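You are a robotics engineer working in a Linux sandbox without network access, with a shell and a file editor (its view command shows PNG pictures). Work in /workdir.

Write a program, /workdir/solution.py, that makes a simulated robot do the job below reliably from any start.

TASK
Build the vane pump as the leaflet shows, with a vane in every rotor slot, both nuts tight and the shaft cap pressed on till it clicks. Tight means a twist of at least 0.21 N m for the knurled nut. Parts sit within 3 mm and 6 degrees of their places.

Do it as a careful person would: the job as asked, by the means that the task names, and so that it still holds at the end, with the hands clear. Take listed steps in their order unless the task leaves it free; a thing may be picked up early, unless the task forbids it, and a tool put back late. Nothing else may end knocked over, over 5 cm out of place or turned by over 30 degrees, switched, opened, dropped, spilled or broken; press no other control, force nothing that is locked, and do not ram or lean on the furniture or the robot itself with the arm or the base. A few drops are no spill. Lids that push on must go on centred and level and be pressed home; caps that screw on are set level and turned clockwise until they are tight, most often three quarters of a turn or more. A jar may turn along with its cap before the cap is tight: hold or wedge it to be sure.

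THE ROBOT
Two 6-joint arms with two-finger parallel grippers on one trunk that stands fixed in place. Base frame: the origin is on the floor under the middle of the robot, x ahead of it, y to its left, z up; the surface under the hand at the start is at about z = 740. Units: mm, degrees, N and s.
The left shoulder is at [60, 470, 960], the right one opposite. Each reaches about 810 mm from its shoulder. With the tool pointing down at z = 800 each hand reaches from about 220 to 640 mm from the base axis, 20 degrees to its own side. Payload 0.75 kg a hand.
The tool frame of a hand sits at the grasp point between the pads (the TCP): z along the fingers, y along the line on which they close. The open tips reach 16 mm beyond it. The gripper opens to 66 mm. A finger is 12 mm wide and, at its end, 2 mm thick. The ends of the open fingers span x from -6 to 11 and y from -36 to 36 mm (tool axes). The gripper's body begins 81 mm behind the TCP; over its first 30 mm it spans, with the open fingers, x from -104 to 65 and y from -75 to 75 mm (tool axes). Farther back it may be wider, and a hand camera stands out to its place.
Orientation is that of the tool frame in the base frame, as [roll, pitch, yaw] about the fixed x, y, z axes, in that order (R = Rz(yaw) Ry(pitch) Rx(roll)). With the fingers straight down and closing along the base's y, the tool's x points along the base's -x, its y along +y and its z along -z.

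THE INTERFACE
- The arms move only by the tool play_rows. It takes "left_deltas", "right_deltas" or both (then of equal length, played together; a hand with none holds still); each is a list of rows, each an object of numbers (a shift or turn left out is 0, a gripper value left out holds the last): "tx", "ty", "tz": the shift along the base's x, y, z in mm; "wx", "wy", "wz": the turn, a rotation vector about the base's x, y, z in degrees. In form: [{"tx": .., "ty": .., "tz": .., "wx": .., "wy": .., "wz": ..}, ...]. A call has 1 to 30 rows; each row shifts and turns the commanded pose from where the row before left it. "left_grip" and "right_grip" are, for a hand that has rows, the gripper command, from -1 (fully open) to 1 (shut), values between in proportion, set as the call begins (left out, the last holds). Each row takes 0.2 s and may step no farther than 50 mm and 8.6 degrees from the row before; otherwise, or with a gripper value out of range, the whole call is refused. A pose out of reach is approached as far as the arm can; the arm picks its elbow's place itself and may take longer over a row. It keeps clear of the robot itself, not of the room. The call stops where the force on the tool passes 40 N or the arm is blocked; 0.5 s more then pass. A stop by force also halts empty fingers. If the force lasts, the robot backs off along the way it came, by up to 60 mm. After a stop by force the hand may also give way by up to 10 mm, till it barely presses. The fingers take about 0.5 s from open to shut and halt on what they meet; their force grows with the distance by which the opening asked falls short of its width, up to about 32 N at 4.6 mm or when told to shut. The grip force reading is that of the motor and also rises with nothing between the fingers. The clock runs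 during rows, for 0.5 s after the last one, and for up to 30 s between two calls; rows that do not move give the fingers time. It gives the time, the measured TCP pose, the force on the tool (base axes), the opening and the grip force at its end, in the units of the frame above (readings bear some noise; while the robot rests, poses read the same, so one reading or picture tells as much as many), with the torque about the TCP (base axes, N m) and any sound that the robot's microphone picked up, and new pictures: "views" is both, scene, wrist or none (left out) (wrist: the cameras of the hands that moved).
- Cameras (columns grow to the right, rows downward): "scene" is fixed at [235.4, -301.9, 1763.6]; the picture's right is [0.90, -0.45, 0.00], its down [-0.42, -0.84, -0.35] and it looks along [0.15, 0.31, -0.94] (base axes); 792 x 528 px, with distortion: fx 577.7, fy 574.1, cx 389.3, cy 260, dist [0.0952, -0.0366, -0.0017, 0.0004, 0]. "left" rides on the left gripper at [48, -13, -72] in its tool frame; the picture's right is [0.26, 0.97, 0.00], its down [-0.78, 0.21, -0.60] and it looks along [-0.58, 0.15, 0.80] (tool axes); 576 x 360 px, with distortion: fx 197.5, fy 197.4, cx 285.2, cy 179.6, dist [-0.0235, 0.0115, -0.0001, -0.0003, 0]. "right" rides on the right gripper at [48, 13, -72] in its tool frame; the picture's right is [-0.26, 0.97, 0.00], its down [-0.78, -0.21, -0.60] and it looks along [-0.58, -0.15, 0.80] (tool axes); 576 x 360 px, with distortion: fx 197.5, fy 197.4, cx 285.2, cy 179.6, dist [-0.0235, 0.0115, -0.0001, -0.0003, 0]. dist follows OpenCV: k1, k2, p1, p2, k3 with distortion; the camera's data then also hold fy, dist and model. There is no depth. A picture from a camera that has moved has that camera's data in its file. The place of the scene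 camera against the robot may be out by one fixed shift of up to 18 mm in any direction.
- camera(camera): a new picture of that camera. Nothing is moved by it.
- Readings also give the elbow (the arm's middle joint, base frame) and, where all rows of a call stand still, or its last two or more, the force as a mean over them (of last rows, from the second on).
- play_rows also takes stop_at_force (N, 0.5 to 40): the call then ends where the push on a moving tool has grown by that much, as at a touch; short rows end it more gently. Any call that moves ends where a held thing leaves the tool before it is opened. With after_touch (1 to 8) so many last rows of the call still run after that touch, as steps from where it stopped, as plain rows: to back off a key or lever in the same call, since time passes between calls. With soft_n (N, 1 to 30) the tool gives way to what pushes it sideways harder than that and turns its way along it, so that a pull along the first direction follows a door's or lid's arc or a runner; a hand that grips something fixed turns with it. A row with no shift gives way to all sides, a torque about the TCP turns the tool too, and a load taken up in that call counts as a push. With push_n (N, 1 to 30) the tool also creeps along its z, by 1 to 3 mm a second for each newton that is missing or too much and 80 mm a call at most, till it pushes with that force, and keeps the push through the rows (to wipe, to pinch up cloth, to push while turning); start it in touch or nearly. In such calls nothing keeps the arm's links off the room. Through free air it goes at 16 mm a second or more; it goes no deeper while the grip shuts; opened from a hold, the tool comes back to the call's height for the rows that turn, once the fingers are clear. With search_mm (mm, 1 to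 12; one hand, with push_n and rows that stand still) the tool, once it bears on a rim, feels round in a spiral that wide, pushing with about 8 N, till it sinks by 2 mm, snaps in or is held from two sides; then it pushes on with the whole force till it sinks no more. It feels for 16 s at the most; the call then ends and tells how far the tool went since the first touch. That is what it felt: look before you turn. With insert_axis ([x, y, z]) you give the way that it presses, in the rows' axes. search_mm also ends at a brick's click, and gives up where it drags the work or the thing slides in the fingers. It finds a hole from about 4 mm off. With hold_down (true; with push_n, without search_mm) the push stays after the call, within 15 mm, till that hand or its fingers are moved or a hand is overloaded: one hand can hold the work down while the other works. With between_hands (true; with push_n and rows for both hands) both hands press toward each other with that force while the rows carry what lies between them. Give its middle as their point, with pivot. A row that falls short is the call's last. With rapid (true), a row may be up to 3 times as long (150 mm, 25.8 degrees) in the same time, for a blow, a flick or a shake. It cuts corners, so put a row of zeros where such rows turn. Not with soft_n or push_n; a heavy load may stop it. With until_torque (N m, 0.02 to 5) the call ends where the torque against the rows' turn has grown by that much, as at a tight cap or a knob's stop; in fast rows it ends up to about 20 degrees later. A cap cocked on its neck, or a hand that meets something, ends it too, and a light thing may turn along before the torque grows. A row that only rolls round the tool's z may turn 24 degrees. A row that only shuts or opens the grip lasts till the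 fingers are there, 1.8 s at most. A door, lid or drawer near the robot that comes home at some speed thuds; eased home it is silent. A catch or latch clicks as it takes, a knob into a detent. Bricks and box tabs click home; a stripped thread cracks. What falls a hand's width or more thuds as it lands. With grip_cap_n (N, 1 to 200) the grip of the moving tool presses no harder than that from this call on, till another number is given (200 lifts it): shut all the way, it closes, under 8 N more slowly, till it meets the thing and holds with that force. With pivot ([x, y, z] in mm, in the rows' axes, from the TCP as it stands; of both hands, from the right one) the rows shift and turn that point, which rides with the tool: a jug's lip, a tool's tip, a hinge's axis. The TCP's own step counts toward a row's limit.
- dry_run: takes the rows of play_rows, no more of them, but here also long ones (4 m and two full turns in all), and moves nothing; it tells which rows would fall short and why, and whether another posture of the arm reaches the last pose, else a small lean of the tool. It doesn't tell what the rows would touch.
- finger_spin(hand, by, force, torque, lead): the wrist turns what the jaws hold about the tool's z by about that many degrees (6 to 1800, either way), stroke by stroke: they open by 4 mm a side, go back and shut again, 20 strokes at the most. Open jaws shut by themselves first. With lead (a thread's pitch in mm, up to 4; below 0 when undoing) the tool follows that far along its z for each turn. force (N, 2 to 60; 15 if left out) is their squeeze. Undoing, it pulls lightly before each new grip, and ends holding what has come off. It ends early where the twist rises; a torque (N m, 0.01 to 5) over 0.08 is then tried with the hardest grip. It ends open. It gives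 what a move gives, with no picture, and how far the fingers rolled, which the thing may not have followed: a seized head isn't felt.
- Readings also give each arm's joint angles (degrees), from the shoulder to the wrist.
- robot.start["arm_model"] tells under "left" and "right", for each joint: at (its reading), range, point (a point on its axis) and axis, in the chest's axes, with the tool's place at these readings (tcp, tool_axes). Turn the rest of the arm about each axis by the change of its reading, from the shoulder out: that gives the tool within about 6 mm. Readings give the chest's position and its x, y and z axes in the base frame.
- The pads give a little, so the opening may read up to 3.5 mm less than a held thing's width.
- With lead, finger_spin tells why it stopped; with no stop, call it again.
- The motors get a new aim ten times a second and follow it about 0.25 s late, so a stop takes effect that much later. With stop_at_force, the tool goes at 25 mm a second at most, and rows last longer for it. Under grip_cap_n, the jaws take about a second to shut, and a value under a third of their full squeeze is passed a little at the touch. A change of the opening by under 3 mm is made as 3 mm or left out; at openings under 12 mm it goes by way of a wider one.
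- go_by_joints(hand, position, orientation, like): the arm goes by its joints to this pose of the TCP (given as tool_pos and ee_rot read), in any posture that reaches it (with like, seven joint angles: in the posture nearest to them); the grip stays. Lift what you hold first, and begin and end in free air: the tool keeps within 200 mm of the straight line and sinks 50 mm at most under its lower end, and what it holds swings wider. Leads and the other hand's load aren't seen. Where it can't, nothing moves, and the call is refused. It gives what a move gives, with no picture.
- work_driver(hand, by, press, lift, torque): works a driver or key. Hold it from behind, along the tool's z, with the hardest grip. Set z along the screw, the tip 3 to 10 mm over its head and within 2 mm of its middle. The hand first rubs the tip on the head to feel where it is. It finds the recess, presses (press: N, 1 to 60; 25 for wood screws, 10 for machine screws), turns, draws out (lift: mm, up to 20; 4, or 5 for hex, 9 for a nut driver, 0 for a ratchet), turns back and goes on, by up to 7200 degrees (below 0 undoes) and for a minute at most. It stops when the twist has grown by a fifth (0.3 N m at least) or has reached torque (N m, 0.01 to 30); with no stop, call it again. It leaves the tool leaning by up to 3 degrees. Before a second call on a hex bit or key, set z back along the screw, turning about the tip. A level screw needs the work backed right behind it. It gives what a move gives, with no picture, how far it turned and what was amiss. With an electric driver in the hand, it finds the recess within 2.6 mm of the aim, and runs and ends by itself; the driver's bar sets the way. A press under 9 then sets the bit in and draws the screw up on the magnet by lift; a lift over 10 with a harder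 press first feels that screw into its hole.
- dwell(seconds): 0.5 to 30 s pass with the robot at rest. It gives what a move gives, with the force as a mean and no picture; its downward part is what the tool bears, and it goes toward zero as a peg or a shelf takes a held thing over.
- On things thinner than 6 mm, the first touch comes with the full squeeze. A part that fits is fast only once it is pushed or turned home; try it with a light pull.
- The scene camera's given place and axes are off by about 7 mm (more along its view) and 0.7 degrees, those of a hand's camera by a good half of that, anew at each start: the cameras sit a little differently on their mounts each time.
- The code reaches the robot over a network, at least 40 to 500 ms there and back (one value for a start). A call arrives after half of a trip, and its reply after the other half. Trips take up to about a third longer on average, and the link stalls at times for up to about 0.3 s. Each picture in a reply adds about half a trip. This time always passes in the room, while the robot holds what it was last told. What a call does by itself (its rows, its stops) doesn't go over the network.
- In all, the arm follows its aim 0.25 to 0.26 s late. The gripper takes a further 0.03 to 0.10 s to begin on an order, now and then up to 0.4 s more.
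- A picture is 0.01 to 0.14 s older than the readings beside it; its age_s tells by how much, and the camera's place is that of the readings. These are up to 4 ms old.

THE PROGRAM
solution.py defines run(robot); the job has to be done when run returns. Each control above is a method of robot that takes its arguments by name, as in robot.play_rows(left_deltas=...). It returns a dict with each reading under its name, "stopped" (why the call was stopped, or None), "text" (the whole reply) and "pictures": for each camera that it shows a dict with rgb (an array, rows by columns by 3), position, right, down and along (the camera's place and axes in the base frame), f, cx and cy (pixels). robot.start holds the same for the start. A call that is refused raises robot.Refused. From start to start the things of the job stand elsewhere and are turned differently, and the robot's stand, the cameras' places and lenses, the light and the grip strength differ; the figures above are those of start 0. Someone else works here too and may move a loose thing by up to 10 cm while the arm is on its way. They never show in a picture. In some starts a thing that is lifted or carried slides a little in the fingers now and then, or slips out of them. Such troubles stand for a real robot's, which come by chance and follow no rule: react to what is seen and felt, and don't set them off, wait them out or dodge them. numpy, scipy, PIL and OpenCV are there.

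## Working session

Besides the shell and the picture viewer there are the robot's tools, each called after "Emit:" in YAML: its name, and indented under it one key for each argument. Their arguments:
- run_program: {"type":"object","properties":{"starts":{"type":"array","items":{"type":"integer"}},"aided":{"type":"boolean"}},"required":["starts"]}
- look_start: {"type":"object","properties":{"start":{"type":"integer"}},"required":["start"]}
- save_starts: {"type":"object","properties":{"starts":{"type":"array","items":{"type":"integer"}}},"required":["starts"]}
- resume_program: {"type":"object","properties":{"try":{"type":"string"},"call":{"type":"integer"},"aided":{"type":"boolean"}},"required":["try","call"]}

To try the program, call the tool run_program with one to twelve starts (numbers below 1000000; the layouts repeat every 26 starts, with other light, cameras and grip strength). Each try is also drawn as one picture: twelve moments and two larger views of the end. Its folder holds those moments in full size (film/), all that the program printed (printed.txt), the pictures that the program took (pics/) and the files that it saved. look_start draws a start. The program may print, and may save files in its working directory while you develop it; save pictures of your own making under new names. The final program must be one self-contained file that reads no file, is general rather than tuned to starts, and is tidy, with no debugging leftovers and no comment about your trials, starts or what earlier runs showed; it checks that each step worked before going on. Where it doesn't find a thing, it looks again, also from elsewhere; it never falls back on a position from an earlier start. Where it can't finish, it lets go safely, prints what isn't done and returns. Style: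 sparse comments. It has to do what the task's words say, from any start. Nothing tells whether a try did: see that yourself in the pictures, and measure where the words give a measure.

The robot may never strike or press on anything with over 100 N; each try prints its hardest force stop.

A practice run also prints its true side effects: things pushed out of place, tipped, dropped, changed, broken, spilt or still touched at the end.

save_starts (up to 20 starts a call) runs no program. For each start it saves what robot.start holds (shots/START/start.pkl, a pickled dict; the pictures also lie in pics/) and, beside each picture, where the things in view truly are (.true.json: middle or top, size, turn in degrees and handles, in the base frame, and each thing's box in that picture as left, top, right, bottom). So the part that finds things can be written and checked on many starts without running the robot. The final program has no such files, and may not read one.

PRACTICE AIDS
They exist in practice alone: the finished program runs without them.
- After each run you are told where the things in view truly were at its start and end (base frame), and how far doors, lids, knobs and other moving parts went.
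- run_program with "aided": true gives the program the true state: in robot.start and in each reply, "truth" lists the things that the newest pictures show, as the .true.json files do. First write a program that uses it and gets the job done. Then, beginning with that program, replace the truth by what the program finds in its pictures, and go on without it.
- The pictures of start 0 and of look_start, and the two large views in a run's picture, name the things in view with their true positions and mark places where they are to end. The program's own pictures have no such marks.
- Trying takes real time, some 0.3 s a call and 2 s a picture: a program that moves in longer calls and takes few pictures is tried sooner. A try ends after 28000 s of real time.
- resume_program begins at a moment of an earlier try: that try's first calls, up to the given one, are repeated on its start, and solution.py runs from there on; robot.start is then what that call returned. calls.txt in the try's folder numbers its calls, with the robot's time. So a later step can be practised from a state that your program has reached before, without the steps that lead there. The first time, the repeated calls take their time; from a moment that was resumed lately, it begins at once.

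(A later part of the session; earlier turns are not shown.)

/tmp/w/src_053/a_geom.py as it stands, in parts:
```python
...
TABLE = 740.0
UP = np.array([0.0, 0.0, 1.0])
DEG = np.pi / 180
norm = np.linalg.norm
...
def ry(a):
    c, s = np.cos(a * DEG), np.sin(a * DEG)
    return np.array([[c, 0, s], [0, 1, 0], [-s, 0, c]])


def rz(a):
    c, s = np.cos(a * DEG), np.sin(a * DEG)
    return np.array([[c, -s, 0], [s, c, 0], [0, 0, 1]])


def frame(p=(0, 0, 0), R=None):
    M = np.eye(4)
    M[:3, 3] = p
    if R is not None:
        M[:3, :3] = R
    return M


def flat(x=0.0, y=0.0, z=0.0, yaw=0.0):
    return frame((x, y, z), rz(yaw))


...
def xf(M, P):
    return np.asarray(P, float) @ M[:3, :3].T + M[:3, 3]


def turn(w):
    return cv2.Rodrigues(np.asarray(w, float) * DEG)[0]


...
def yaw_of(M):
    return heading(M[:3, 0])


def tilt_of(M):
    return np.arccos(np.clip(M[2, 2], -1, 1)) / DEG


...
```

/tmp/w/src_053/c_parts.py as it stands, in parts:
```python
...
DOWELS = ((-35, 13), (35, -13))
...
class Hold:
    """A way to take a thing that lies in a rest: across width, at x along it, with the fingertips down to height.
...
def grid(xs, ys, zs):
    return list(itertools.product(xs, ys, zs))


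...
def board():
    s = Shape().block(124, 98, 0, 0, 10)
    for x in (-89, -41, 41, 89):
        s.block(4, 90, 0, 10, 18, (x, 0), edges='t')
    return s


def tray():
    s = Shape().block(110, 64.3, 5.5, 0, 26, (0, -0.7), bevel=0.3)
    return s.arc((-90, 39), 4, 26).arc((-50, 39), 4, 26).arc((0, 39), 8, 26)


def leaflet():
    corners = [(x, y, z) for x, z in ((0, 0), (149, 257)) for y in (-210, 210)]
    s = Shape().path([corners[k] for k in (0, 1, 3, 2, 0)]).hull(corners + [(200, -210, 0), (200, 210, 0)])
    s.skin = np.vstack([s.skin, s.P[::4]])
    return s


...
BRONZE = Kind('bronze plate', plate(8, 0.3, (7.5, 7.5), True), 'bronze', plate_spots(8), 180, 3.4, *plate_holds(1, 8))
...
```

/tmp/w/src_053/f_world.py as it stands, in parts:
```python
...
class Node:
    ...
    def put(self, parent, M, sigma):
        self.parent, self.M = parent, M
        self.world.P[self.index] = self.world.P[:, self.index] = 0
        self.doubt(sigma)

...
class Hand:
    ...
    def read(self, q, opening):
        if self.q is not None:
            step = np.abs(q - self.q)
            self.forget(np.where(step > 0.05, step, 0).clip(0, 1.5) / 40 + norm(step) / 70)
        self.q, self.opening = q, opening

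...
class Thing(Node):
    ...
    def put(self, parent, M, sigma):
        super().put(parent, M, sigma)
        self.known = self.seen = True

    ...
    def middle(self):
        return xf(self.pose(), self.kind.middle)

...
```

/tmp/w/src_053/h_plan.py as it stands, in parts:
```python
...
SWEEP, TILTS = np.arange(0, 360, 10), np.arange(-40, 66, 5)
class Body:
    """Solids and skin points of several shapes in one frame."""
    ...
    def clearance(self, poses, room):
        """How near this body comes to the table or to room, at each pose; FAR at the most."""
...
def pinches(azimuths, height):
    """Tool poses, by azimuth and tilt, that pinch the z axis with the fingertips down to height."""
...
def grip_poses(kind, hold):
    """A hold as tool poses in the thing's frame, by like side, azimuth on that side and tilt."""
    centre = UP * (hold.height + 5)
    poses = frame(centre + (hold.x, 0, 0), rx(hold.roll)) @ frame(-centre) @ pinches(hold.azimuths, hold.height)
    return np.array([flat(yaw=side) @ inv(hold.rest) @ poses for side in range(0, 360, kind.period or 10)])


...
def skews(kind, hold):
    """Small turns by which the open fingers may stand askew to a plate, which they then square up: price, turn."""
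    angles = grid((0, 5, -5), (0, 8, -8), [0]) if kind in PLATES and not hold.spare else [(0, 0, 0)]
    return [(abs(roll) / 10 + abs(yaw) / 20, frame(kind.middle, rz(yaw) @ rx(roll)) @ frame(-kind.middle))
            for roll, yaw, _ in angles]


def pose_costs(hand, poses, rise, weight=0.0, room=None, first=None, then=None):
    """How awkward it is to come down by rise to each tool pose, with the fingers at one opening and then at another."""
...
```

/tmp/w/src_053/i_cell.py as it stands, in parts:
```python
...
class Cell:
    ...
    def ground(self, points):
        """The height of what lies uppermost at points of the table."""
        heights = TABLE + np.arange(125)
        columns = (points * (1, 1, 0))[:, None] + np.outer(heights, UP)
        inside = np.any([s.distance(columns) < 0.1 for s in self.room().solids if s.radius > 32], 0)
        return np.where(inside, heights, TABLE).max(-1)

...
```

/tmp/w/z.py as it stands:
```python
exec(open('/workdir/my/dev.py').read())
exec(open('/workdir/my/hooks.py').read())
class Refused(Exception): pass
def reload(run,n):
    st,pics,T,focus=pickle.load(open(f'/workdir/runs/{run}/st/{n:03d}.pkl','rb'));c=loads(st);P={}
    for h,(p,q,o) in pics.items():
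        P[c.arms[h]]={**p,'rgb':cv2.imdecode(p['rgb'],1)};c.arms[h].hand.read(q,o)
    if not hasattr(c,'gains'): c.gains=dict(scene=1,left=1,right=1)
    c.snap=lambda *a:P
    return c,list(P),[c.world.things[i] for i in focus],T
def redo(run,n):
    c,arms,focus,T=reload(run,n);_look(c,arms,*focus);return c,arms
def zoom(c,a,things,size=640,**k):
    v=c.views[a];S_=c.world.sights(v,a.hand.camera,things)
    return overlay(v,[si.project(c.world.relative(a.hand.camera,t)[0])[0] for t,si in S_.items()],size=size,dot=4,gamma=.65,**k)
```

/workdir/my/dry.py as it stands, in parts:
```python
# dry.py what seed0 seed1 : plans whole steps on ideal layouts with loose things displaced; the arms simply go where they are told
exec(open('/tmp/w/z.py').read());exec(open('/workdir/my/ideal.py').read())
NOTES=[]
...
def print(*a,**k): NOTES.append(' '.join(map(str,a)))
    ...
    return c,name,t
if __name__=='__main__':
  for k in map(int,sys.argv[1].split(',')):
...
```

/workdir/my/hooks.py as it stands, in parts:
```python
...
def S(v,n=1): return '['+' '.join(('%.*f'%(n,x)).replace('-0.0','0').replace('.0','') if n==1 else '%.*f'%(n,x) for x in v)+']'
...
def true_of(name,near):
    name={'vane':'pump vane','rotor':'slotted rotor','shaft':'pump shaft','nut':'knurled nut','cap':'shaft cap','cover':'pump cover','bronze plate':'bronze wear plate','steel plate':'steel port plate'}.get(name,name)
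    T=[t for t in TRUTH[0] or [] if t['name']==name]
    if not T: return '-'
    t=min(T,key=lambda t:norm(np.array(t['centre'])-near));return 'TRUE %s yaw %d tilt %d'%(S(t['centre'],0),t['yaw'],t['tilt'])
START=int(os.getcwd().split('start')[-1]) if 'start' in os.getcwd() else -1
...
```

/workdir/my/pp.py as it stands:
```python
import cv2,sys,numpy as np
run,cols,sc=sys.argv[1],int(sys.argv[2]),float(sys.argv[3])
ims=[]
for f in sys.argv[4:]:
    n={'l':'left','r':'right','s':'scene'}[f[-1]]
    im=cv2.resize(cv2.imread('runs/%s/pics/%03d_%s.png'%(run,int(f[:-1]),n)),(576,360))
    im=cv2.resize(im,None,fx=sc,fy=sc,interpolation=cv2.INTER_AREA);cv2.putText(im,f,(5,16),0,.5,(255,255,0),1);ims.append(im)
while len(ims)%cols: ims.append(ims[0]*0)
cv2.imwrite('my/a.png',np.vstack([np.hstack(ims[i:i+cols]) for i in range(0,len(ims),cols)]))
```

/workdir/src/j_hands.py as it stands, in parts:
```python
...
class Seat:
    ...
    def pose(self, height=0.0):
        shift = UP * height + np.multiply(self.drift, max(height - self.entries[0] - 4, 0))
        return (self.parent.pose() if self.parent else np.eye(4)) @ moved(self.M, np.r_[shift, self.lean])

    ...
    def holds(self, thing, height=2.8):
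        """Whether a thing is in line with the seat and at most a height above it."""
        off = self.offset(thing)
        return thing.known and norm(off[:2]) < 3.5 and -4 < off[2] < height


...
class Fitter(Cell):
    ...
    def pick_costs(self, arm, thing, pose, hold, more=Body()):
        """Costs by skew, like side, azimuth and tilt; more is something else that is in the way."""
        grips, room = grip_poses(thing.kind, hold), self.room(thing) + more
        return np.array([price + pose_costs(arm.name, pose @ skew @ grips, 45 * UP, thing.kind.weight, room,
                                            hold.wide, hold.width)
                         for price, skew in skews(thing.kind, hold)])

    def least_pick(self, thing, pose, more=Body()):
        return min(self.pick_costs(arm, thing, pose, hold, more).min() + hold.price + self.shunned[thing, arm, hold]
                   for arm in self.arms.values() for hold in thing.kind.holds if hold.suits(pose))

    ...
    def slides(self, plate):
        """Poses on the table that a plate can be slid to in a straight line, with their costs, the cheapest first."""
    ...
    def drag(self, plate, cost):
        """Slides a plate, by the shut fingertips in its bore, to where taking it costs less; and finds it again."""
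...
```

```bash
cd /workdir; cat src/g_arm.py; cat src/k_build.py
```

```text
# ---------------------------------------------------------------- moving a soft arm

ROW_KEYS = ('tx', 'ty', 'tz', 'wx', 'wy', 'wz')
JOINT_PACE = np.array([3.6, 3.6, 4.5, 7.5, 6.5, 7.5])
GIVE = np.array([0.0, 0.22, 0.25, 2.0, 1.0, 0.0])


class Trouble(Exception):
    """A step did not work out."""


class Lost(Trouble):
    """A thing cannot be found."""


class Arm:
    """Aims each joint beyond its goal by its droop and its friction band, both learnt as it moves."""

    def __init__(self, cell, name):
        self.cell, self.name, self.hand = cell, name, cell.world.hands[name]
        self.command = self.aim = None
        self.load, self.hold, self.weight, self.asked, self.phase = None, None, 0.0, OPEN, 0.0
        self.lag = np.array([[0, -1.1, -0.43, 0, 0, 0], [0.08, 0.92, 0.45, 0.2, 0.2, 0.2], [0, 3.6, 0, 0, 0, 0]]).T
        spreads = [(0.03, 0.03, 0), (0.3, 0.12, 1), (0.2, 0.1, 0)] + [(0.06, 0.06, 0)] * 3
        self.lag_cov = np.array([np.diag(spread) ** 2 for spread in spreads])

    def pose(self):
        return self.hand.pose()

    def take(self, reply):
        R = Rotation.from_euler('xyz', reply[self.name + '_ee_rot'], degrees=True).as_matrix()
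        self.reading = frame(reply[self.name + '_tool_pos'], R)
        q = inverse(self.name, self.reading)
        if np.isnan(q).any():
            q = np.array(reply[self.name + '_joint angles'], float)[[0, 1, 3, 4, 5, 6]]
        self.hand.read(q, reply[self.name + '_opening'])
        if self.aim is None:
            self.command, self.aim = self.reading, q

    def jump(self, goal):
        """Goes to a pose by the robot's own planner, which also makes the commanded pose known."""
        q = inverse(self.name, goal)
        euler = Rotation.from_matrix(goal[:3, :3]).as_euler('xyz', degrees=True)
        reply = self.cell.take(self.cell.robot.go_by_joints(
            hand=self.name, position=goal[:3, 3].tolist(), orientation=euler.tolist(),
            like=np.insert(q, 2, 0).tolist()))
        self.command, self.aim = (self.reading, self.hand.q) if reply['stopped'] else (goal, q)

    def settle(self, *aims):
        """Makes the commanded pose known again; a stop, or a row that falls short, leaves it elsewhere than asked."""
        for aim in (*aims, self.hand.q + self.droop(self.hand.q), self.hand.q):
            try:
                return self.jump(forward(self.name, aim))
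            except self.cell.robot.Refused:
                self.command, self.aim = self.reading, self.hand.q

    def stretch(self, q):
        return jacobian(self.name, q, xf(forward(self.name, q), (0, 0, -150)))[2, 1] / DEG / 1000 + 0.49

    def droop(self, q, push=0.0):
        """Aim minus angle at which the joints rest while the tool presses down with push."""
        levers = jacobian(self.name, q, xf(forward(self.name, q), PINCH))[2] / DEG / 1000
        return self.lag[:, 0] + self.lag[:, 2] * self.stretch(q) + GIVE * levers * (0.6 * self.weight - push)

    def burden(self, q):
        return burden(self.name, forward(self.name, q), self.weight)

    def paced(self, path):
        """The path with more steps where the shoulder bears much."""
        out, at = [], self.hand.joints()
        for q in path:
            up, down = (np.interp(self.burden(q), (890, 915, HEAVY - 1, HEAVY), paces)
                        for paces in ((5, 1, 0.6, 0.2), (9, 9, 9, 0.7)))
            n = int(max((at[1] - q[1]) / up, (q[1] - at[1]) / down)) + 1
            out += [at + (q - at) * (k + 1) / n for k in range(n)]
            at = q
        return np.array(out)

    def play(self, aims, **options):
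        rows, at = [], self.command
        for aim in aims:
            d = delta(at, forward(self.name, aim))
            n = int(max(norm(d[:3]) / 49, norm(d[3:]) / 8.5)) + 1
            # The robot reads rows to 0.1 mm and 0.01 degrees; what is rounded off goes into the next row.
            row = np.r_[(d[:3] / n).round(1), (d[3:] / n).round(2)]
            rows += [dict(zip(ROW_KEYS, row.tolist()))] * n
            at = moved(at, row * n)
        for i in range(0, len(rows), 30):
            reply = self.cell.take(self.cell.robot.play_rows(**{self.name + '_deltas': rows[i:i + 30]}, **options))
            if reply['stopped'] or 'out of reach' in reply['text']:
                self.settle()
                return reply
        self.command, self.aim = at, aims[-1]
        return reply

    def follow(self, path, free=True, push=0.0, wait=0, **options):
        """Moves through true joint angles after wait rows; a move that meets nothing (free) teaches the lag."""
        start, band = self.hand.q, self.lag[:, 1]
        rest = start + self.droop(start, push)
        at, aim, way, run, aims = start, np.clip(self.aim, rest - band, rest + band), np.zeros(6), np.zeros(6), []
        for q in self.paced(path) - self.hand.error():
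            moves = np.abs(q - at) > 0.03
            run = np.where(moves, np.abs(q - at) + run * (np.sign(q - at) == way), run)
            way = np.where(moves, np.sign(q - at), way)
            if not aims and np.abs(rest + way * band - aim)[moves].max(initial=0) > 0.3:
                aims.append(np.where(moves, rest + 0.8 * way * band, aim))
            aim, at = np.where(moves, q + self.droop(q, push) + way * band, aim), np.where(moves, q, at)
            aims.append(aim)
        reply = self.play([np.clip(self.aim, rest - band, rest + band)] * wait + aims, **options)
        miss = at - self.hand.q
        self.lag_cov[1:3, 0, 0] += 0.0004 + (0.002 * norm((at - start)[:3])) ** 2
        way[1] *= way[1] > 0 or self.burden(at) < HEAVY
        if free and not reply['stopped'] and np.abs(miss).max() < 1.3:
            for j in np.flatnonzero((run * way ** 2 > 0.8) | ((self.hand.q - start) * way > 0.25)):
                H, P = np.array([1, way[j], self.stretch(at)]), self.lag_cov[j]
                gain = P @ H / (H @ P @ H + (0.12, 0.13, 0.22, 0.22, 0.22, 0.25)[j] ** 2)
                self.lag[j] += gain * miss[j]
                P -= np.outer(gain, H @ P)
            self.lag[:, 1] = self.lag[:, 1].clip(0, (0.5, 1.8, 0.9, 0.6, 0.6, 0.6))
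        return reply

    def straight(self, goal, step=20.0):
        """Joint angles along the straight way to goal, or None where the arm can't follow it."""
        start = self.pose()
        d = delta(start, goal)
        n = int(max(norm(d[:3]) / step, norm(d[3:]) / 5)) + 1
        poses = np.array([moved(start, d * k / n) for k in range(n + 1)])
        path = inverse(self.name, poses)
        for k in np.flatnonzero(burden(self.name, poses[1:], self.weight) > STALL):
            if path[k + 1, 1] < path[k, 1]:
                path[k + 1] = by_elbow(self.name, poses[k + 1], path[k, 1])
        with np.errstate(invalid='ignore'):
            fine = (path[1:] > LOWEST - (0, 0, 9, 3, 4, 3)).all() and (path[1:] < HIGHEST + 2).all()
        return path[1:] if fine and np.abs(np.diff(path, axis=0)).max() < 40 else None

    def line(self, goal, step=20.0, free=True, **options):
        path = self.straight(goal, step)
        if path is None:
            raise Trouble(f'the {self.name} hand cannot reach where it has to go')
        return self.follow(path, free, **options)

    def trim(self, goal, point=PINCH, across=0.6, height=1.5, tries=3, free=True):
        """Brings a point of the tool to where goal has it, with the lighter joints as far as they will do."""
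        for _ in range(tries):
            pose, q = self.pose(), self.hand.joints()
            d = np.r_[xf(goal, point) - xf(pose, point), delta(pose, goal)[3:]]
            if norm(d[:2]) < across and abs(d[2]) < height and norm(d[3:]) < 1.5:
                return
            J = jacobian(self.name, q, xf(pose, point))
            weights = np.array([8, 8, 4 * across / height, 1, 1, 1])
            stalled = self.burden(q) > STALL and inverse(self.name, goal)[1] < q[1]
            for joints in ([3, 4, 5], [2, 3, 4, 5], [0, 2, 3, 4, 5]):
                dq = np.zeros(6)
                A = J[:, joints] * weights[:, None]
                dq[joints] = np.linalg.solve(A.T @ A + np.eye(len(joints)) * 0.3, A.T @ (d * weights))
                left = d - J @ dq
                if (norm(left[:2]) < 0.5 * across and abs(left[2]) < 0.8 * height and norm(left[3:]) < 1.3
                        or stalled and 0 in joints):
                    self.follow([q + dq], free)
                    break
            else:
                self.line(goal, 6, free)

    def sway(self, start, goal, point, radius, twist=0.0, pace=0.7, push=0.0):
        """Creeps from start to goal while the light joints take a point of the tool round in small circles."""
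        d = delta(start, goal)
        n = int(np.clip(norm(d[:3]) / pace, 5, 20))
        path = inverse(self.name, np.array([moved(start, d * min(k / n, 1)) for k in range(1, n + 2)]))
        if np.isnan(path).any():
            raise Trouble(f'the {self.name} hand cannot reach where it has to go')
        light, weights = [0, 3, 4, 5], np.array([1, 1, 0.1, 0.5, 0.5, 1.5])
        J = jacobian(self.name, path[0], xf(start, point))[:, light] * weights[:, None]
        self.phase += 2.4
        for k, a in enumerate(self.phase + 1.25 * np.arange(n)):
            want = np.array([radius * np.cos(a), radius * np.sin(a), 0, 0, 0, twist * np.sin(0.6 * a)]) * weights
            path[k, light] += np.linalg.solve(J.T @ J + 0.05 * np.eye(4), J.T @ want)
        return self.follow(path, False, push)

    def relax(self):
        """Sets each aim where its joint neither pushes nor pulls."""
        return self.play([self.hand.q + self.droop(self.hand.q)])

    def fingers(self, opening):
        """The option that sends the fingers to an opening as a move begins."""
        self.asked = opening
        return {self.name + '_grip': float(np.clip(1 - opening / 33, -1, 1))}

    def grip(self, opening, rows=3):
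        self.play([self.aim] * rows, **self.fingers(opening))
        return self.hand.opening

    def spans(self, width):
        return -3.8 < self.hand.opening - width < 2.5

    def take_up(self, thing, hold):
        """Notes that the shut fingers have squared the thing up and carry it."""
        M = inv(self.pose()) @ thing.pose()
        y = M[1, :3]
        if hold.curved:
            face = np.r_[y[:2] / norm(y[:2]), 0]
        else:
            face = np.eye(3)[np.argmax(np.abs(y))] * np.sign(y[np.argmax(np.abs(y))])
        M = frame(PINCH, turn(np.cross(M[:3, :3] @ face, (0, 1, 0)) / DEG)) @ frame(-PINCH) @ M
        aside = hold.x * np.sign(xf(inv(M), PINCH)[0]) * hold.suits(UPRIGHT)
        M[1, 3] -= xf(M, (aside, 0, thing.kind.middle[2]))[1]
        thing.put(self.hand, M, pinch_doubt(M, 1.0, 2.5))
        self.load, self.hold, self.weight = thing, hold, thing.kind.weight
        self.lag_cov[1:3, 0, 0] += (0.06 * self.weight) ** 2

    def drop(self):
        self.lag_cov[1:3, 0, 0] += (0.06 * self.weight) ** 2
        self.load, self.weight = None, 0.0


def pinch_doubt(M, slide, pivot, width=OPEN):
    """Covariance of a thing, at M in the tool, that may slide and pivot between the pads; a thin one stays square."""
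    A, rock = adjoint(inv(M) @ frame(PINCH)), 0.35 * min(width / 25, 1)
    return A @ np.diag([slide, 0.85 * rock * slide, slide, rock * pivot, pivot, rock * pivot]) ** 2 @ A.T


# ---------------------------------------------------------------- the pump, step by step

STROKES = range(-150, -20, 20)
NUT_SEAT, CAP_SEAT, PITCH, SLIP = 51.0, 62.0, 1.25, 840


class Builder(Fitter):
    def __init__(self, robot):
        super().__init__(robot)
        self.mishaps = (Trouble, robot.Refused, ArithmeticError, ValueError)
        self.slots, self.slipped, self.rolled = None, collections.Counter(), collections.Counter()
        self.seats = {thing: Seat(self.base, flat(*at), entries, end) for thing, at, entries, end in (
            (self.pins[0], (*DOWELS[0], -12), (12,), 3),
            (self.pins[1], (*DOWELS[1], -12), (12,), 3),
            (self.bronze, (0, 0, 0), (61, 44), 0),
            (self.shaft, (0, 0, -22), (30, 17, 13), 4),
            (self.rotor, (0, 0, 8), (64, 22), 0),
            (self.ring, (0, 0, 8), (53, 36, 22), 0),
            (self.steel, (0, 0, 30), (42, 31, 14), 0),
            (self.cover, (0, 0, 38), (34, 23, 6), 0),
            (self.nuts[0], (*STUDS[0], STUD_TOP - 2), (2,), -1),
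            (self.nuts[1], (*STUDS[1], STUD_TOP - 2), (2,), -1),
            (self.cap, (0, 0, CAP_SEAT), (10,), 4))}

    def clear_away(self, thing):
        """Moves a loose part that would be out of reach behind the built-up pump."""
        stack = Body([(Shape().block(48, 29, 15, 0, 70), self.base.pose())])
        if thing.known and self.least_pick(thing, thing.pose(), stack) > 3:
            self.lay_handy(thing, self.seats[thing], self.places(thing, self.seats[thing]), True)

    def fit_part(self, thing):
        self.fit(thing, self.seats[thing])

    def fit_pin(self, pin):
        """A pin that no hand can take to the far hole changes hands in the near one."""
        if pin is self.pins[0] and pin.parent is self.tray and self.plan(pin, self.seats[pin]).cost > EASY:
            self.fit(pin, self.seats[self.pins[1]])
        self.fit_part(pin)

    def stroke(self, thing, axis, grips, angles, arms=None):
        """The easiest turn of a thing by the first of angles that suits: cost, arm, first grip, angle.

        grips are tool poses on the axis, by azimuth and tilt."""
        width, best = thing.kind.holds[0].width, (np.inf, None, None, 0)
        for arm in arms or self.arms.values():
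            cost = pose_costs(arm.name, axis @ grips, 35 * UP, 0, self.room(thing), width + 14, width)
            cost += grips[..., 2, 0].clip(0)
            roll = inverse(arm.name, axis @ grips)[..., [3, 5]]
            for k, angle in enumerate(angles):
                steps = [int(np.sign(angle)) * n for n in range(int(abs(angle) / 10 + 0.9) + 1)]
                total = np.max([np.roll(cost, -n, 0) for n in steps], 0) + 0.15 * k
                jumps = np.abs(np.diff([np.roll(roll, -n, 0) for n in steps], axis=0))
                jumps = np.nan_to_num(jumps).max((0, -1), initial=0)
                total += np.where(jumps < 45, (jumps / 45) ** 2, np.inf)
                i = np.unravel_index(total.argmin(), total.shape)
                best = min(best, (total[i], arm, grips[i], angle), key=lambda b: b[0])
        return best

    def wind(self, arm, axis, start, angle, free=False, step=8.0, **options):
        """Takes the tool from the pose start round a vertical axis."""
        n = int(abs(angle) / step) + 1
        turns = np.array([flat(yaw=angle * k / n) for k in range(1, n + 1)])
        path = inverse(arm.name, axis @ turns @ inv(axis) @ start)
        if np.isnan(path).any():
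            raise Trouble(f'the {arm.name} hand cannot make the turn')
        return arm.follow(path, free, **options)

    def take_hold(self, axis, grip, angle, arm, width):
        """Brings the open fingers round a thing that is to be turned, and returns the hands that watch."""
        self.travel(arm, raised(axis.pose() @ grip, 26))
        poses = [axis.pose() @ flat(yaw=angle * k) @ grip for k in (0.5, 0, 1)]
        eyes = self.watch(arm, xf(axis.pose() @ grip, PINCH), poses)
        self.look([arm], self.base)
        arm.line(axis.pose() @ grip, 7, wait=2, **arm.fingers(width + 14))
        self.look([arm], self.base)
        arm.trim(axis.pose() @ grip, across=1.3, height=2)
        return eyes

    def rotor_yaw(self):
        return wrap(yaw_of(self.rotor.M), 60)

    def turn_rotor(self, yaw):
        """Turns the rotor, by the top of its shaft, to a yaw within the play that both have."""
        axis, width, way = Seat(self.base, flat()), SHAFT.holds[0].width, np.sign(yaw - self.rotor_yaw())
        _, arm, grip, angle = self.stroke(self.shaft, axis.pose(), pinches(SWEEP, 60), [20 * way])
        if not arm:
            raise Trouble('no hand can turn the shaft')
        eyes = self.take_hold(axis, grip, angle, arm, width)
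        arm.grip(0, 4)
        for _ in range(5 * arm.spans(width)):
            self.wind(arm, axis.pose(), arm.pose(), np.clip(yaw - self.rotor_yaw() + 2 * way, -7, 7))
            self.rotor.doubt((0.1, 0.1, 0, 0, 0, 4))
            self.look(eyes, self.base)
            log('   rotor %.1f' % self.rotor_yaw(), '%.2f' % self.rotor.score, true_of('slotted rotor', self.rotor.middle()))
            if (yaw - self.rotor_yaw()) * way < 1.5:
                self.wind(arm, axis.pose(), arm.pose(), -2.5 * way)
                break
        self.release(arm, width + 12)
        arm.line(raised(arm.pose(), 30), 8)

    def slot(self, k, yaw=0.0):
        """The seat of a vane, which may enter leaning so that the fingers miss the shaft and the studs."""
        R = rz(60 * k + yaw)
        roomy = abs(wrap(yaw_of(self.rotor.M) + 60 * k, 180)) < 30
        ways = [(abs(side) / 15 + out / 35 + abs(spin) / 15 + 0.3 * (end > 13), R @ (side, out, spin), end)
                for side, out, spin in grid((0, 6, -6), (0, 7, 14, 21)[:3 + roomy], (0, 4, -4))
                for end in (13, 17.5) if end > 13 or not side and out < 8 * roomy + 1]
        return Seat(self.rotor, frame(R @ (16.6 if roomy else 16.1, 0, 0), R), (22,), 13, R @ (0.25, 0, 0), ways=ways)

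    def share_slots(self):
        """Gives each vane the slot that it is most easily taken to."""
        costs = np.zeros((6, 6))
        for k in range(6):
            places = self.places(self.vanes[0], self.slot(k))
            costs[:, k] = [min(self.plan(vane, self.slot(k), places).cost, 4) for vane in self.vanes]
        log(costs.round(1))
        self.slots = dict(zip(self.vanes, linear_sum_assignment(costs)[1]))

    def handiest_yaw(self, vane):
        """The rotor's yaw at which the vane's slot is easiest to get at; None if the present one will do."""
        @functools.cache
        def cost(yaw):
            seat = self.slot(self.slots[vane], 0 if yaw is None else yaw - self.rotor_yaw())
            least = min(costs.min() + hold.price for (_, hold), costs in self.places(vane, seat).items())
            return least + 0.6 * (yaw is not None)

        return min((None, 0, 7, -7), key=cost) if cost(None) > 2 else None

    def fit_vane(self, vane):
        if not self.slots:
            self.share_slots()
        yaw = self.handiest_yaw(vane)
        if yaw is not None:
            self.turn_rotor(yaw)
        self.fit(vane, self.slot(self.slots[vane]))

    def square_rotor(self, rotor):
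        for _ in range(2):
            rotor.doubt((0.1, 0.1, 0, 0, 0, 2))
            self.look_at(rotor.middle(), 120, self.base)
            log('   rotor %.1f' % self.rotor_yaw(), true_of('slotted rotor', self.rotor.middle()))
            if abs(self.rotor_yaw()) < 3.5:
                return
            self.turn_rotor(0)

    def start_nut(self, nut):
        """Sets a nut on the tip of its stud and gives it the first turn."""
        arm, seat = self.fetch(nut, self.seats[nut])
        grips = np.array([[flat(yaw=a) @ inv(nut.M)] for a in SWEEP])
        _, _, grip, angle = self.stroke(nut, seat.pose(), grips, STROKES, [arm])
        if angle:
            seat = seat.turned(grip @ nut.M)
        eyes = self.line_up(arm, seat, [seat.pose() @ flat(yaw=angle * k) @ inv(nut.M) for k in (0.5, 1)])
        self.lower(seat, eyes)
        self.wind(arm, seat.pose(), self.above(arm, seat, 0), angle, push=2)
        self.let_go(seat, eyes)

    def tighten(self, nut):
        """Runs a nut down its stud, stroke by stroke, until it is so tight that the fingers keep slipping on it."""
        axis, hold, firm = Seat(self.base, flat(*nut.M[:2, 3])), NUT.holds[0], -60 / (1 + self.rolled[nut])
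        _, arm, grip, widest = self.stroke(nut, axis.pose(NUT_SEAT), pinches(SWEEP, hold.height + 0.5),
                                           [firm] if self.rolled[nut] else STROKES)
        if not arm:
            raise Trouble('no hand can turn the nut')
        log('stroke', arm.name, widest)
        eyes = self.take_hold(axis, raised(grip, nut.M[2, 3]), widest, arm, hold.width)
        easy, lead = [0.5] * 3, np.zeros(3)
        for k in range(int(3500 / -widest + SLIP / -firm) + 8):
            snug, pivot = self.slipped[nut] > 0 or nut.M[2, 3] < NUT_SEAT + 1, shifted(axis.pose(), lead)
            angle = max(widest, firm) if snug else widest
            reply = self.wind(arm, pivot, raised(pivot, nut.M[2, 3]) @ grip, angle,
                              push=2.0 * (nut.M[2, 3] > STUD_TOP - 3), wait=3, **arm.fingers(0))
            if not arm.spans(hold.width):
                self.rolled[nut] += snug
                raise Trouble('the fingers have rolled off the nut')
            # On a tight nut the wrist bears more twist and trails its aim.
            short = delta(axis.pose() @ flat(yaw=angle) @ grip, arm.pose())[5]
            effort = short / 1.6 + reply[arm.name + '_moment'][2] / 0.2
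            nut.M[2, 3] = max(nut.M[2, 3] + PITCH * angle / 360, NUT_SEAT)
            if nut.M[2, 3] > NUT_SEAT + 1.5:
                easy.append(effort)
            elif nut.M[2, 3] == NUT_SEAT or effort > np.median(easy) + 0.8:
                self.slipped[nut] -= angle
            log('   NUT', k, 'z %.1f' % nut.M[2, 3], 'o %.1f' % arm.hand.opening, 'short %.1f' % short, 'effort %.1f' % effort, self.slipped[nut], S(lead), S(reply[arm.name + '_force'], 0), true_of('knurled nut', nut.middle()))
            if self.slipped[nut] >= SLIP:
                break
            self.wind(arm, pivot, raised(pivot, nut.M[2, 3]) @ flat(yaw=angle) @ grip, -angle, wait=3,
                      **arm.fingers(hold.width + 14))
            miss = xf(arm.pose(), PINCH) - xf(axis.pose(nut.M[2, 3]) @ grip, PINCH)
            lead = np.clip(lead - 0.5 * miss, -5, 5)
            if k % 4 == 1:
                self.gauge(nut, eyes)
        self.release(arm, hold.width + 14)
        arm.line(raised(arm.pose(), 40), 8)
        self.gauge(nut, eyes)
        if self.slipped[nut] < SLIP or nut.score < 0.35:
            raise Trouble('the nut is not tight')

    def gauge(self, nut, eyes):
        """Sees how far down its stud a nut is."""
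        nut.doubt((0.1, 0.1, 0.9, 0.2, 0.2, 0))
        self.look(eyes, self.base)
        log('      seen %.1f' % nut.M[2, 3], '%.2f' % nut.score, true_of('knurled nut', nut.middle()))
        if nut.M[2, 3] > NUT_SEAT + 2:
            self.slipped[nut] = 0

    def fit_nut(self, nut):
        if nut.parent is not self.base or nut in self.begun:
            self.start_nut(nut)
        self.tighten(nut)

    def fit_cap(self, cap):
        """Sets the cap on the shaft and presses it down till it clicks."""
        if self.clicked and cap.parent is self.base and self.seats[cap].holds(cap):
            return
        arm, seat = self.fetch(cap, self.seats[cap])
        eyes = self.line_up(arm, seat)
        self.clicked = False
        self.lower(seat, eyes)
        for push in (5, 9, 13, 17, 22, 27):
            if not self.clicked:
                self.see_load(eyes, self.base, jolt=3)
                log('   CAP', push, S(seat.offset(cap)))
                arm.line(self.above(arm, seat, 0), 2, free=False, push=push)
        self.let_go(seat, eyes)
        if not self.clicked:
            raise Trouble('the cap has not clicked')

    def steps(self):
        """The leaflet's steps: what each is called, what does it, and its part."""
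        def fitting(*things):
            return [(f'fitting the {thing.kind.name}', self.fit_part, thing) for thing in things]

        return ([(f'fitting dowel pin {k + 1}', self.fit_pin, pin) for k, pin in enumerate(self.pins)]
                + fitting(self.bronze, self.shaft, self.rotor, self.ring)
                + [(f'fitting vane {k + 1}', self.fit_vane, vane) for k, vane in enumerate(self.vanes)]
                + [('squaring the rotor', self.square_rotor, self.rotor)]
                + fitting(self.steel, self.cover)
                + [(f'tightening nut {k + 1}', self.fit_nut, nut) for k, nut in enumerate(self.nuts)]
                + [('pressing the cap on', self.fit_cap, self.cap)])

    def do(self, name, step, thing):
        for attempt in range(6):
            try:
                if attempt:
                    self.recover(thing)
                return step(thing)
            except Lost:
                raise
            except self.mishaps as trouble:
                log(traceback.format_exc()[-1500:]) if not isinstance(trouble, Trouble) else None
                print(f'{name}: {trouble}')
        raise Trouble(f'{name}: given up')

    def prepare(self):
        self.survey()
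        for thing in (*self.nuts, self.cap, self.cover):
            self.do(f'moving the {thing.kind.name}', self.clear_away, thing)

    def withdraw(self):
        for arm in self.arms.values():
            try:
                self.free_hand(arm)
                self.go_home(arm)
            except self.mishaps as trouble:
                print(trouble)


def run(robot):
    builder = Builder(robot)
    steps = builder.steps()
    try:
        builder.prepare()
        while steps:
            builder.do(*steps[0])
            steps.pop(0)
    except builder.mishaps as trouble:
        print(trouble)
    builder.withdraw()
    print('Not done: ' + ', '.join(name for name, _, _ in steps) if steps else 'The pump is built.')
```

```bash
cd /workdir; rm -f my/a.png; ls runs/053_start1033/pics | grep png | tr '\n' ' '; python my/pp.py 053_start1033 2 1 223l 226l 228l 230l
```

```text
000_left.png 000_right.png 000_scene.png 003_left.png 006_left.png 011_right.png 013_right.png 018_scene.png 021_left.png 024_right.png 027_right.png 033_scene.png 035_left.png 038_left.png 041_left.png 044_right.png 046_right.png 053_right.png 058_right.png 061_right.png 065_right.png 069_left.png 069_right.png 071_left.png 071_right.png 074_left.png 074_right.png 077_left.png 077_right.png 080_left.png 080_right.png 084_left.png 084_right.png 086_left.png 086_right.png 091_left.png 091_right.png 094_right.png 096_right.png 101_right.png 103_right.png 105_right.png 108_right.png 111_left.png 111_right.png 113_left.png 113_right.png 116_left.png 116_right.png 119_left.png 119_right.png 121_left.png 121_right.png 124_left.png 124_right.png 127_left.png 127_right.png 129_left.png 129_right.png 133_left.png 133_right.png 138_left.png 140_left.png 145_left.png 148_left.png 150_left.png 160_right.png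 162_left.png 165_left.png 168_left.png 172_left.png 174_left.png 177_left.png 179_right.png 183_left.png 185_left.png 187_left.png 193_right.png 199_left.png 201_left.png 203_left.png 206_left.png 208_left.png 210_left.png 212_left.png 214_left.png 217_left.png 219_left.png 221_left.png 223_left.png 226_left.png 228_left.png 230_left.png 
```

View /workdir/my/a.png

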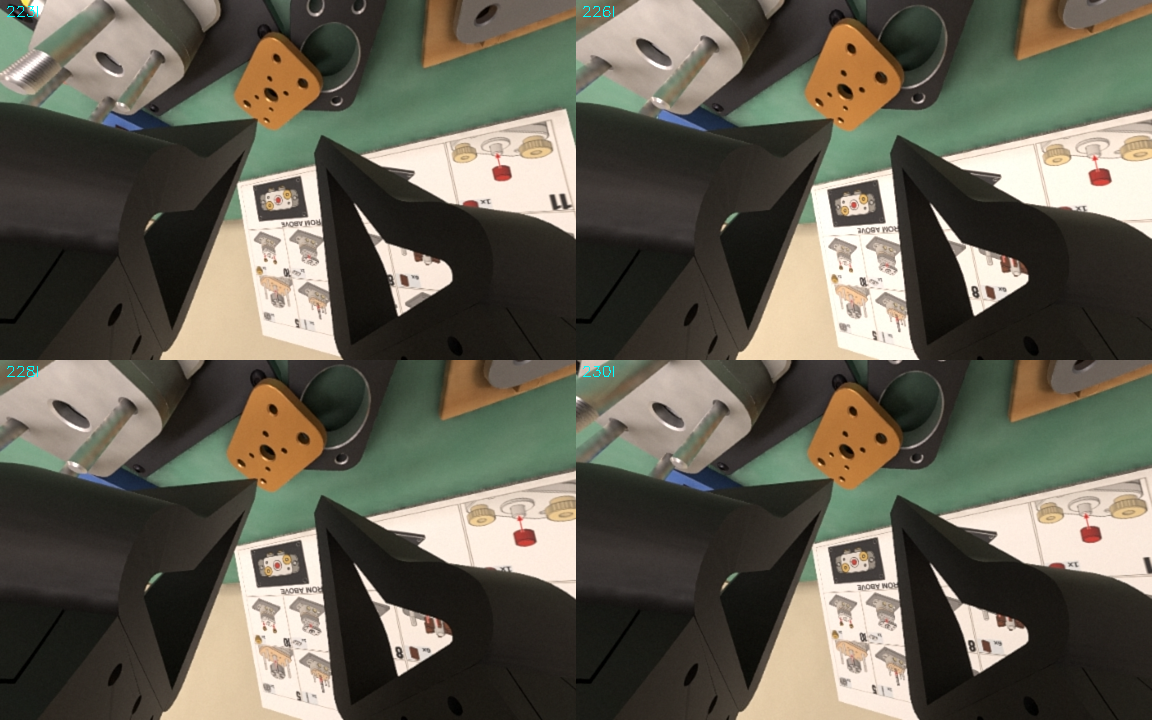

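```bash
cd /workdir; export OMP_NUM_THREADS=1; cat my/dev.py; cat > /tmp/w/d2.py <<'E'
exec(open('/tmp/w/z.py').read())
log=lambda *a:print(*a)
c=reload('046_start227',8)[0]
b=c.base.middle();print(S(b,0),yaw_of(c.base.pose()),S(c.leaflet.pose()[:3,3],0),yaw_of(c.leaflet.pose()),S(c.board.middle(),0),S(c.tray.middle(),0))
for p,D in zip(c.pins,DOWELS): p.put(c.base,flat(*D,-12),np.zeros(6))
c.ring.put(None,flat(b[0]+86,b[1]+114,TABLE,151),np.zeros(6))
for dx in (90,87,84):
  for tl in (17,22):
    P=frame((b[0]+dx,b[1]+59,758),rz(-63)@ry(tl))@frame(-4*UP)
    c.bronze.put(None,P,np.zeros(6));c.bronze.fell=True
    print(dx,tl,c.least_pick(c.bronze,P), Body([(BRONZE.shape,np.eye(4))]).clearance(P[None],c.room(c.bronze)))
room=c.room(c.bronze)
hooks=pinches(SWEEP,-4)
B=frame(xf(P,UP*8))
for a in c.arms:
    for r in (None,room):
        k=pose_costs(a,B@hooks,30*UP,0,r,0,0)
        print(a,r is not None,k.min(),(k<np.inf).sum())
E
python /tmp/w/d2.py; cat src/e_kin.py
```

```text
import glob,pickle,json,sys,time,os
for _f in sorted(glob.glob('/workdir/src/*.py')): exec(compile(open(_f).read(),_f,'exec'))
exec(open('/workdir/my/tools.py').read())
[484 -57 802] -91.12493248555803 [725 22 740] -0.7792663760654887 [531 249 749] [583 -264 753]
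90 17 4.857357969283212 [-5.52]
90 22 4.64936120016049 [-4.76]
87 17 4.850626200274562 [-5.52]
87 22 4.922566982118315 [-5.47]
84 17 inf [-5.66]
84 22 inf [-5.84]
left False 0.12039401909033902 63
left True 0.13245694394443666 25
right False 0.11985119518253974 63
right True inf 0
# ---------------------------------------------------------------- the arms' kinematics

SIDES = {'left': 1, 'right': -1}
LOWEST = np.array([-120, -70, 25, -170, 12, -170.0])
HIGHEST = np.array([120, 68.5, 170, 170, 122, 170.0])
CRANK, BONE, WRIST = 59.55, 300.0, 199.8
FLANGE = ry(90)
HEAVY, STALL = 940.0, 980.0


def shoulder(hand):
    return np.array([60, 470.0 * SIDES[hand], 960])


def chain(hand, q):
    """The tool's pose, and each joint's axis and a point on it."""
    s = -SIDES[hand]
    R1 = rz(s * q[0]) @ ry(q[1])
    R3 = R1 @ ry(q[2] - 90)
    R4 = R3 @ rx(s * q[3])
    R6 = R4 @ ry(q[4]) @ rx(s * q[5])
    top = shoulder(hand)
    elbow = top + R1 @ (CRANK, 0, BONE)
    wrist = elbow + R3[:, 0] * BONE
    axes = np.array([s * UP, R1[:, 1], R1[:, 1], s * R3[:, 0], R4[:, 1], s * R6[:, 0]])
    return frame(wrist + R6[:, 0] * WRIST, R6 @ FLANGE), axes, np.array([top, top, elbow, wrist, wrist, wrist])


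def forward(hand, q):
    return chain(hand, q)[0]


def jacobian(hand, q, point):
    """Shift of a point that rides with the tool, and the tool's turn, per degree of each joint."""
    _, axes, points = chain(hand, q)
    return np.vstack([np.cross(axes, point - points).T * DEG, axes.T])


def inverse(hand, M):
    """Joint angles for one tool pose or a stack of them, with the wrist bent down; NaN out of reach."""
    s = -SIDES[hand]
    w = M[..., :3, 3] - M[..., :3, 2] * WRIST - shoulder(hand)
    d, upper, crank = norm(w, axis=-1), np.hypot(CRANK, BONE), np.arctan2(CRANK, BONE)
    with np.errstate(invalid='ignore'):
        q2 = np.pi + crank - np.arccos((upper ** 2 + BONE ** 2 - d * d) / (2 * BONE * upper))
        q1 = (np.arctan2(np.hypot(w[..., 0], w[..., 1]), w[..., 2]) - crank
              - np.arccos((upper ** 2 + d * d - BONE ** 2) / (2 * upper * d)))
    q0, pitch = np.arctan2(w[..., 1], w[..., 0]), q1 + q2 - np.pi / 2
    x = np.stack([np.cos(q0) * np.cos(pitch), np.sin(q0) * np.cos(pitch), -np.sin(pitch)], -1)
    y = np.stack([-np.sin(q0), np.cos(q0), 0 * q0], -1)
    W = np.stack([x, y, np.cross(x, y)], -2) @ M[..., :3, :3] @ FLANGE.T
    return np.stack([s * q0, q1, q2, s * np.arctan2(W[..., 1, 0], -W[..., 2, 0]),
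                     np.arccos(np.clip(W[..., 0, 0], -1, 1)), s * np.arctan2(W[..., 0, 1], W[..., 0, 2])], -1) / DEG


def burden(hand, M, weight):
    """The shoulder's load, as a lever, at tool poses M. Past HEAVY it lifts only slowly, past STALL not at all."""
    along = M[..., :2, 2]
    wrist = M[..., :2, 3] - WRIST * along - shoulder(hand)[:2]
    r = norm(wrist, axis=-1)
    return r + (0.28 + 0.105 * weight) * (r + WRIST * (along * wrist).sum(-1) / r)


def by_elbow(hand, M, lean):
    """Joint angles with the shoulder at lean that give the tool pose M but for a shift outward."""
    w = M[:3, 3] - M[:3, 2] * WRIST - shoulder(hand)
    x, _, z = ry(lean) @ (CRANK, 0, BONE)
    r = x + np.sqrt(max(BONE ** 2 - (w[2] - z) ** 2, 0))
    return inverse(hand, shifted(M, np.r_[w[:2], 0] * (r / norm(w[:2]) - 1)))


def strain(q):
    """0 for an easy posture, rising toward the joints' ends, full stretch and a straight wrist; inf beyond."""
    with np.errstate(invalid='ignore'):
        room = np.minimum(q - LOWEST, HIGHEST - q)
        cost = (np.maximum(1 - room / (10, 8, 25, 25, 18, 15), 0) ** 2).sum(-1)
        return np.where((room >= 0).all(-1), cost, np.inf)
```

```bash
cd /workdir; export OMP_NUM_THREADS=1; ls -d runs/*/st | tail -40 | tr '\n' ' '; cat > /tmp/w/mc.py <<'E'
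exec(open('/tmp/w/z.py').read())
from scipy.optimize import linprog
log=lambda *a:None
def setup(run):
    c=reload(run,8)[0]
    for p,D in zip(c.pins,DOWELS): p.put(c.base,flat(*D,-12),np.zeros(6))
    return c
def settle(c,t,p,yaw):
    pts=np.array(grid(np.linspace(-46,46,13),np.linspace(-28,28,8),[0]));pts=pts[np.abs(pts[:,0])+np.abs(pts[:,1])<66]
    W=xf(flat(*p,0,yaw),pts);t.known=False
    g=c.ground(W).astype(float)
    r=linprog([0,0,1],A_ub=-np.c_[pts[:,:2],np.ones(len(pts))],b_ub=-g,bounds=[(None,None)]*3)
    a,b,h=r.x;n=np.array([-a,-b,1]);n/=norm(n)
    R=rz(yaw)@turn(np.cross(UP,n)/max(norm(np.cross(UP,n)),1e-9)*np.arccos(n[2])/DEG)
    return frame((*p,h),R)
def cases(c,t,n,rng):
    b=c.base.middle()[:2];s=t.middle()[:2];out=[]
    while len(out)<n:
        u=rng.uniform(0,1.15);p=s+(b-s)*min(u,1)+rng.normal(0,25+35*min(u,1),2)
        P=settle(c,t,p,rng.uniform(0,180))
        if P[2,3]<TABLE+32 and tilt_of(P)<35: out.append(P)
    return out
if __name__=='__main__':
    rng=np.random.default_rng(int(sys.argv[1]));res=[]
    for run in sys.argv[2:]:
        c=setup(run);t=c.bronze;b=c.base.middle()
        for P in cases(c,t,20,rng):
            t.put(None,P,np.zeros(6));t.fell=True
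            k=c.least_pick(t,P);res.append((run,P,k))
            if k>4: print(run,S(P[:3,3]-(*b[:2],TABLE),0),'yaw %d tilt %d'%(yaw_of(P),tilt_of(P)),'%.1f'%k,flush=True)
    ks=np.array([r[2] for r in res]);print(len(ks),(ks>4).mean(),(ks==np.inf).mean())
    pickle.dump(res,open('/tmp/w/mc%s.pkl'%sys.argv[1],'wb'))
E
R=($(ls -d runs/046_*/st | cut -d/ -f2)); echo ${R[@]}; (time python /tmp/w/mc.py 1 ${R[@]:0:6} > /tmp/w/mc1.txt 2>&1 & python /tmp/w/mc.py 2 ${R[@]:6:6} > /tmp/w/mc2.txt 2>&1; wait); cat /tmp/w/mc1.txt /tmp/w/mc2.txt
```

```text
runs/044_start221/st runs/045_start221/st runs/046_start222/st runs/046_start223/st runs/046_start224/st runs/046_start225/st runs/046_start226/st runs/046_start227/st runs/046_start228/st runs/046_start229/st runs/046_start230/st runs/046_start231/st runs/046_start232/st runs/046_start233/st runs/050_start1016/st runs/050_start1019/st runs/051_start1016/st runs/051_start1019/st runs/051_start1021/st runs/051_start158/st runs/051_start160/st runs/051_start18/st runs/051_start207/st runs/051_start21/st runs/051_start221/st runs/051_start241/st runs/051_start251/st runs/051_start257/st runs/052_start1016/st runs/052_start1019/st runs/052_start1021/st runs/052_start158/st runs/052_start160/st runs/052_start18/st runs/052_start207/st runs/052_start21/st runs/052_start221/st runs/052_start241/st runs/052_start251/st runs/052_start257/st 046_start222 046_start223 046_start224 046_start225 046_start226 046_start227 046_start228 046_start229 046_start230 046_start231 046_start232 046_start233
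046_start222 [113 61 0] yaw 7 tilt 0 inf
046_start223 [-24 -100 21] yaw 168 tilt 11 inf
046_start223 [40 139 13] yaw 109 tilt 14 inf
046_start225 [75 38 11] yaw 126 tilt 14 inf
046_start225 [-102 124 9] yaw 161 tilt 12 inf
046_start226 [2 -118 25] yaw 131 tilt 0 inf
046_start227 [114 23 0] yaw 168 tilt 0 inf
046_start227 [81 97 17] yaw 77 tilt 6 5.9
120 0.06666666666666667 0.058333333333333334
046_start228 [108 -46 0] yaw 89 tilt 0 inf
046_start229 [-8 86 32] yaw 27 tilt 14 inf
046_start229 [138 43 0] yaw 107 tilt 0 inf
046_start230 [-91 -51 9] yaw 9 tilt 10 inf
046_start230 [95 36 0] yaw 98 tilt 0 inf
046_start230 [78 158 18] yaw 99 tilt 0 inf
046_start231 [95 95 7] yaw 51 tilt 9 inf
046_start232 [62 50 14] yaw 137 tilt 17 inf
046_start233 [78 -1 10] yaw 147 tilt 12 inf
046_start233 [102 122 0] yaw 72 tilt 0 inf
120 0.08333333333333333 0.08333333333333333
real	0m35.293s
user	0m33.936s
sys	0m1.009s
```

```bash
cd /workdir; export OMP_NUM_THREADS=1; sed -i "s/^if __name__=='__main__':/if __name__=='__main__' and sys.argv[0].endswith('mc.py'):/" /tmp/w/mc.py; cat > /tmp/w/mc_b.py <<'E'
exec(open('/tmp/w/mc.py').read())
res=[r for k in (1,2) for r in pickle.load(open('/tmp/w/mc%d.pkl'%k,'rb')) if r[2]>4]
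for run,P,k in res:
    c=setup(run);t=c.bronze;b=c.base.middle();t.put(None,P,np.zeros(6));t.fell=True
    best={}
    for name,hs in dict(off=[Hold(58,1,(0,180),x=22,spare=True)],high=[Hold(58,4,spare=True)]).items():
        best[name]=min(c.pick_costs(a,t,P,h).min() for a in c.arms.values() for h in hs)
    free=min(pose_costs(a,P@sk@grip_poses(BRONZE,BRONZE.holds[0]),45*UP,3.4).min() for a in c.arms for _,sk in skews(BRONZE,BRONZE.holds[0]))
    s=c.slides(t)
    hook=min(pose_costs(a,frame(xf(P,UP*8))@pinches(SWEEP,-4),30*UP,0,c.room(t),0,0).min() for a in c.arms)
    c.make_room=lambda *a:1/0
    out=[];log=lambda *a:out.append(a)
    try: c.drag(t,np.inf)
    except ZeroDivisionError: pass
    print(run,S(P[:3,3],0),S(P[:3,3]-(*b[:2],TABLE),0),'yaw %d tilt %d'%(yaw_of(P),tilt_of(P)),'%.1f'%k,'free %.1f'%free,{a:round(float(b),1) for a,b in best.items()},'hook %.1f'%hook,'slide %.1f'%(s[0][0] if s else -1),out[-1][0],out[-1][2],flush=True)
E
time python /tmp/w/mc_b.py
```

```text
046_start222 [641 63 740] [113 61 0] yaw 7 tilt 0 inf free inf {'off': inf, 'high': inf} hook 0.6 slide 1.4 drag inf -> 2.0 ('left', '[629 132 740]', np.float64(135.0))
046_start223 [451 -106 761] [-24 -100 21] yaw 168 tilt 11 inf free 0.0 {'off': 1.4, 'high': inf} hook 0.0 slide inf drag inf -> inf None
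046_start223 [515 133 753] [40 139 13] yaw 109 tilt 14 inf free 0.0 {'off': 0.6, 'high': inf} hook 0.0 slide inf drag inf -> inf None
046_start225 [602 36 751] [75 38 11] yaw 126 tilt 14 inf free 0.8 {'off': inf, 'high': inf} hook 0.4 slide 1.3 drag inf -> 1.9 ('left', '[626 164 740]', np.float64(130.0))
046_start225 [426 122 749] [-102 124 9] yaw 161 tilt 12 inf free 0.0 {'off': 0.5, 'high': inf} hook 0.0 slide inf drag inf -> inf None
046_start226 [482 -170 765] [2 -118 25] yaw 131 tilt 0 inf free 0.1 {'off': 0.7, 'high': inf} hook 0.0 slide 0.9 drag inf -> 0.9 ('right', '[382 -170 740]', np.float64(175.0))
046_start227 [598 -34 740] [114 23 0] yaw 168 tilt 0 inf free inf {'off': inf, 'high': inf} hook inf slide inf drag inf -> inf None
046_start227 [566 40 757] [81 97 17] yaw 77 tilt 6 5.9 free 1.5 {'off': inf, 'high': inf} hook 0.1 slide 0.9 drag inf -> 1.3 ('left', '[489 104 740]', np.float64(140.0))
046_start228 [589 -147 740] [108 -46 0] yaw 89 tilt 0 inf free 0.3 {'off': 2.5, 'high': inf} hook 0.0 slide 2.7 drag inf -> 3.1 ('right', '[582 -108 740]', np.float64(140.0))
046_start229 [511 27 772] [-8 86 32] yaw 27 tilt 14 inf free 0.5 {'off': inf, 'high': inf} hook 0.0 slide 0.9 drag inf -> 1.1 ('left', '[389 -19 740]', np.float64(155.0))
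046_start229 [657 -16 740] [138 43 0] yaw 107 tilt 0 inf free inf {'off': inf, 'high': inf} hook inf slide 1.8 drag inf -> inf None
046_start230 [388 42 749] [-91 -51 9] yaw 9 tilt 10 inf free 0.0 {'off': 0.2, 'high': inf} hook 0.0 slide 0.6 drag inf -> 0.6 ('left', '[350 28 740]', np.float64(165.0))
046_start230 [574 128 740] [95 36 0] yaw 98 tilt 0 inf free 0.2 {'off': inf, 'high': inf} hook 0.0 slide 0.9 drag inf -> 0.9 ('left', '[594 163 740]', np.float64(165.0))
046_start230 [558 250 758] [78 158 18] yaw 99 tilt 0 inf free 0.0 {'off': inf, 'high': inf} hook 0.0 slide 1.2 drag inf -> 1.2 ('left', '[398 250 740]', np.float64(180.0))
046_start231 [579 98 747] [95 95 7] yaw 51 tilt 9 inf free inf {'off': inf, 'high': inf} hook 0.0 slide 2.6 drag inf -> inf None
046_start232 [542 46 754] [62 50 14] yaw 137 tilt 17 inf free 0.3 {'off': inf, 'high': inf} hook 0.1 slide 0.9 drag inf -> 1.1 ('left', '[578 107 740]', np.float64(150.0))
046_start233 [562 -52 750] [78 -1 10] yaw 147 tilt 12 inf free 1.8 {'off': inf, 'high': inf} hook 0.3 slide 1.4 drag inf -> 4.7 ('right', '[627 -165 740]', np.float64(160.00000000000003))
046_start233 [585 71 740] [102 122 0] yaw 72 tilt 0 inf free inf {'off': inf, 'high': inf} hook 0.1 slide 2.0 drag inf -> inf None
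real	3m9.579s
user	3m7.575s
sys	0m1.717s
```

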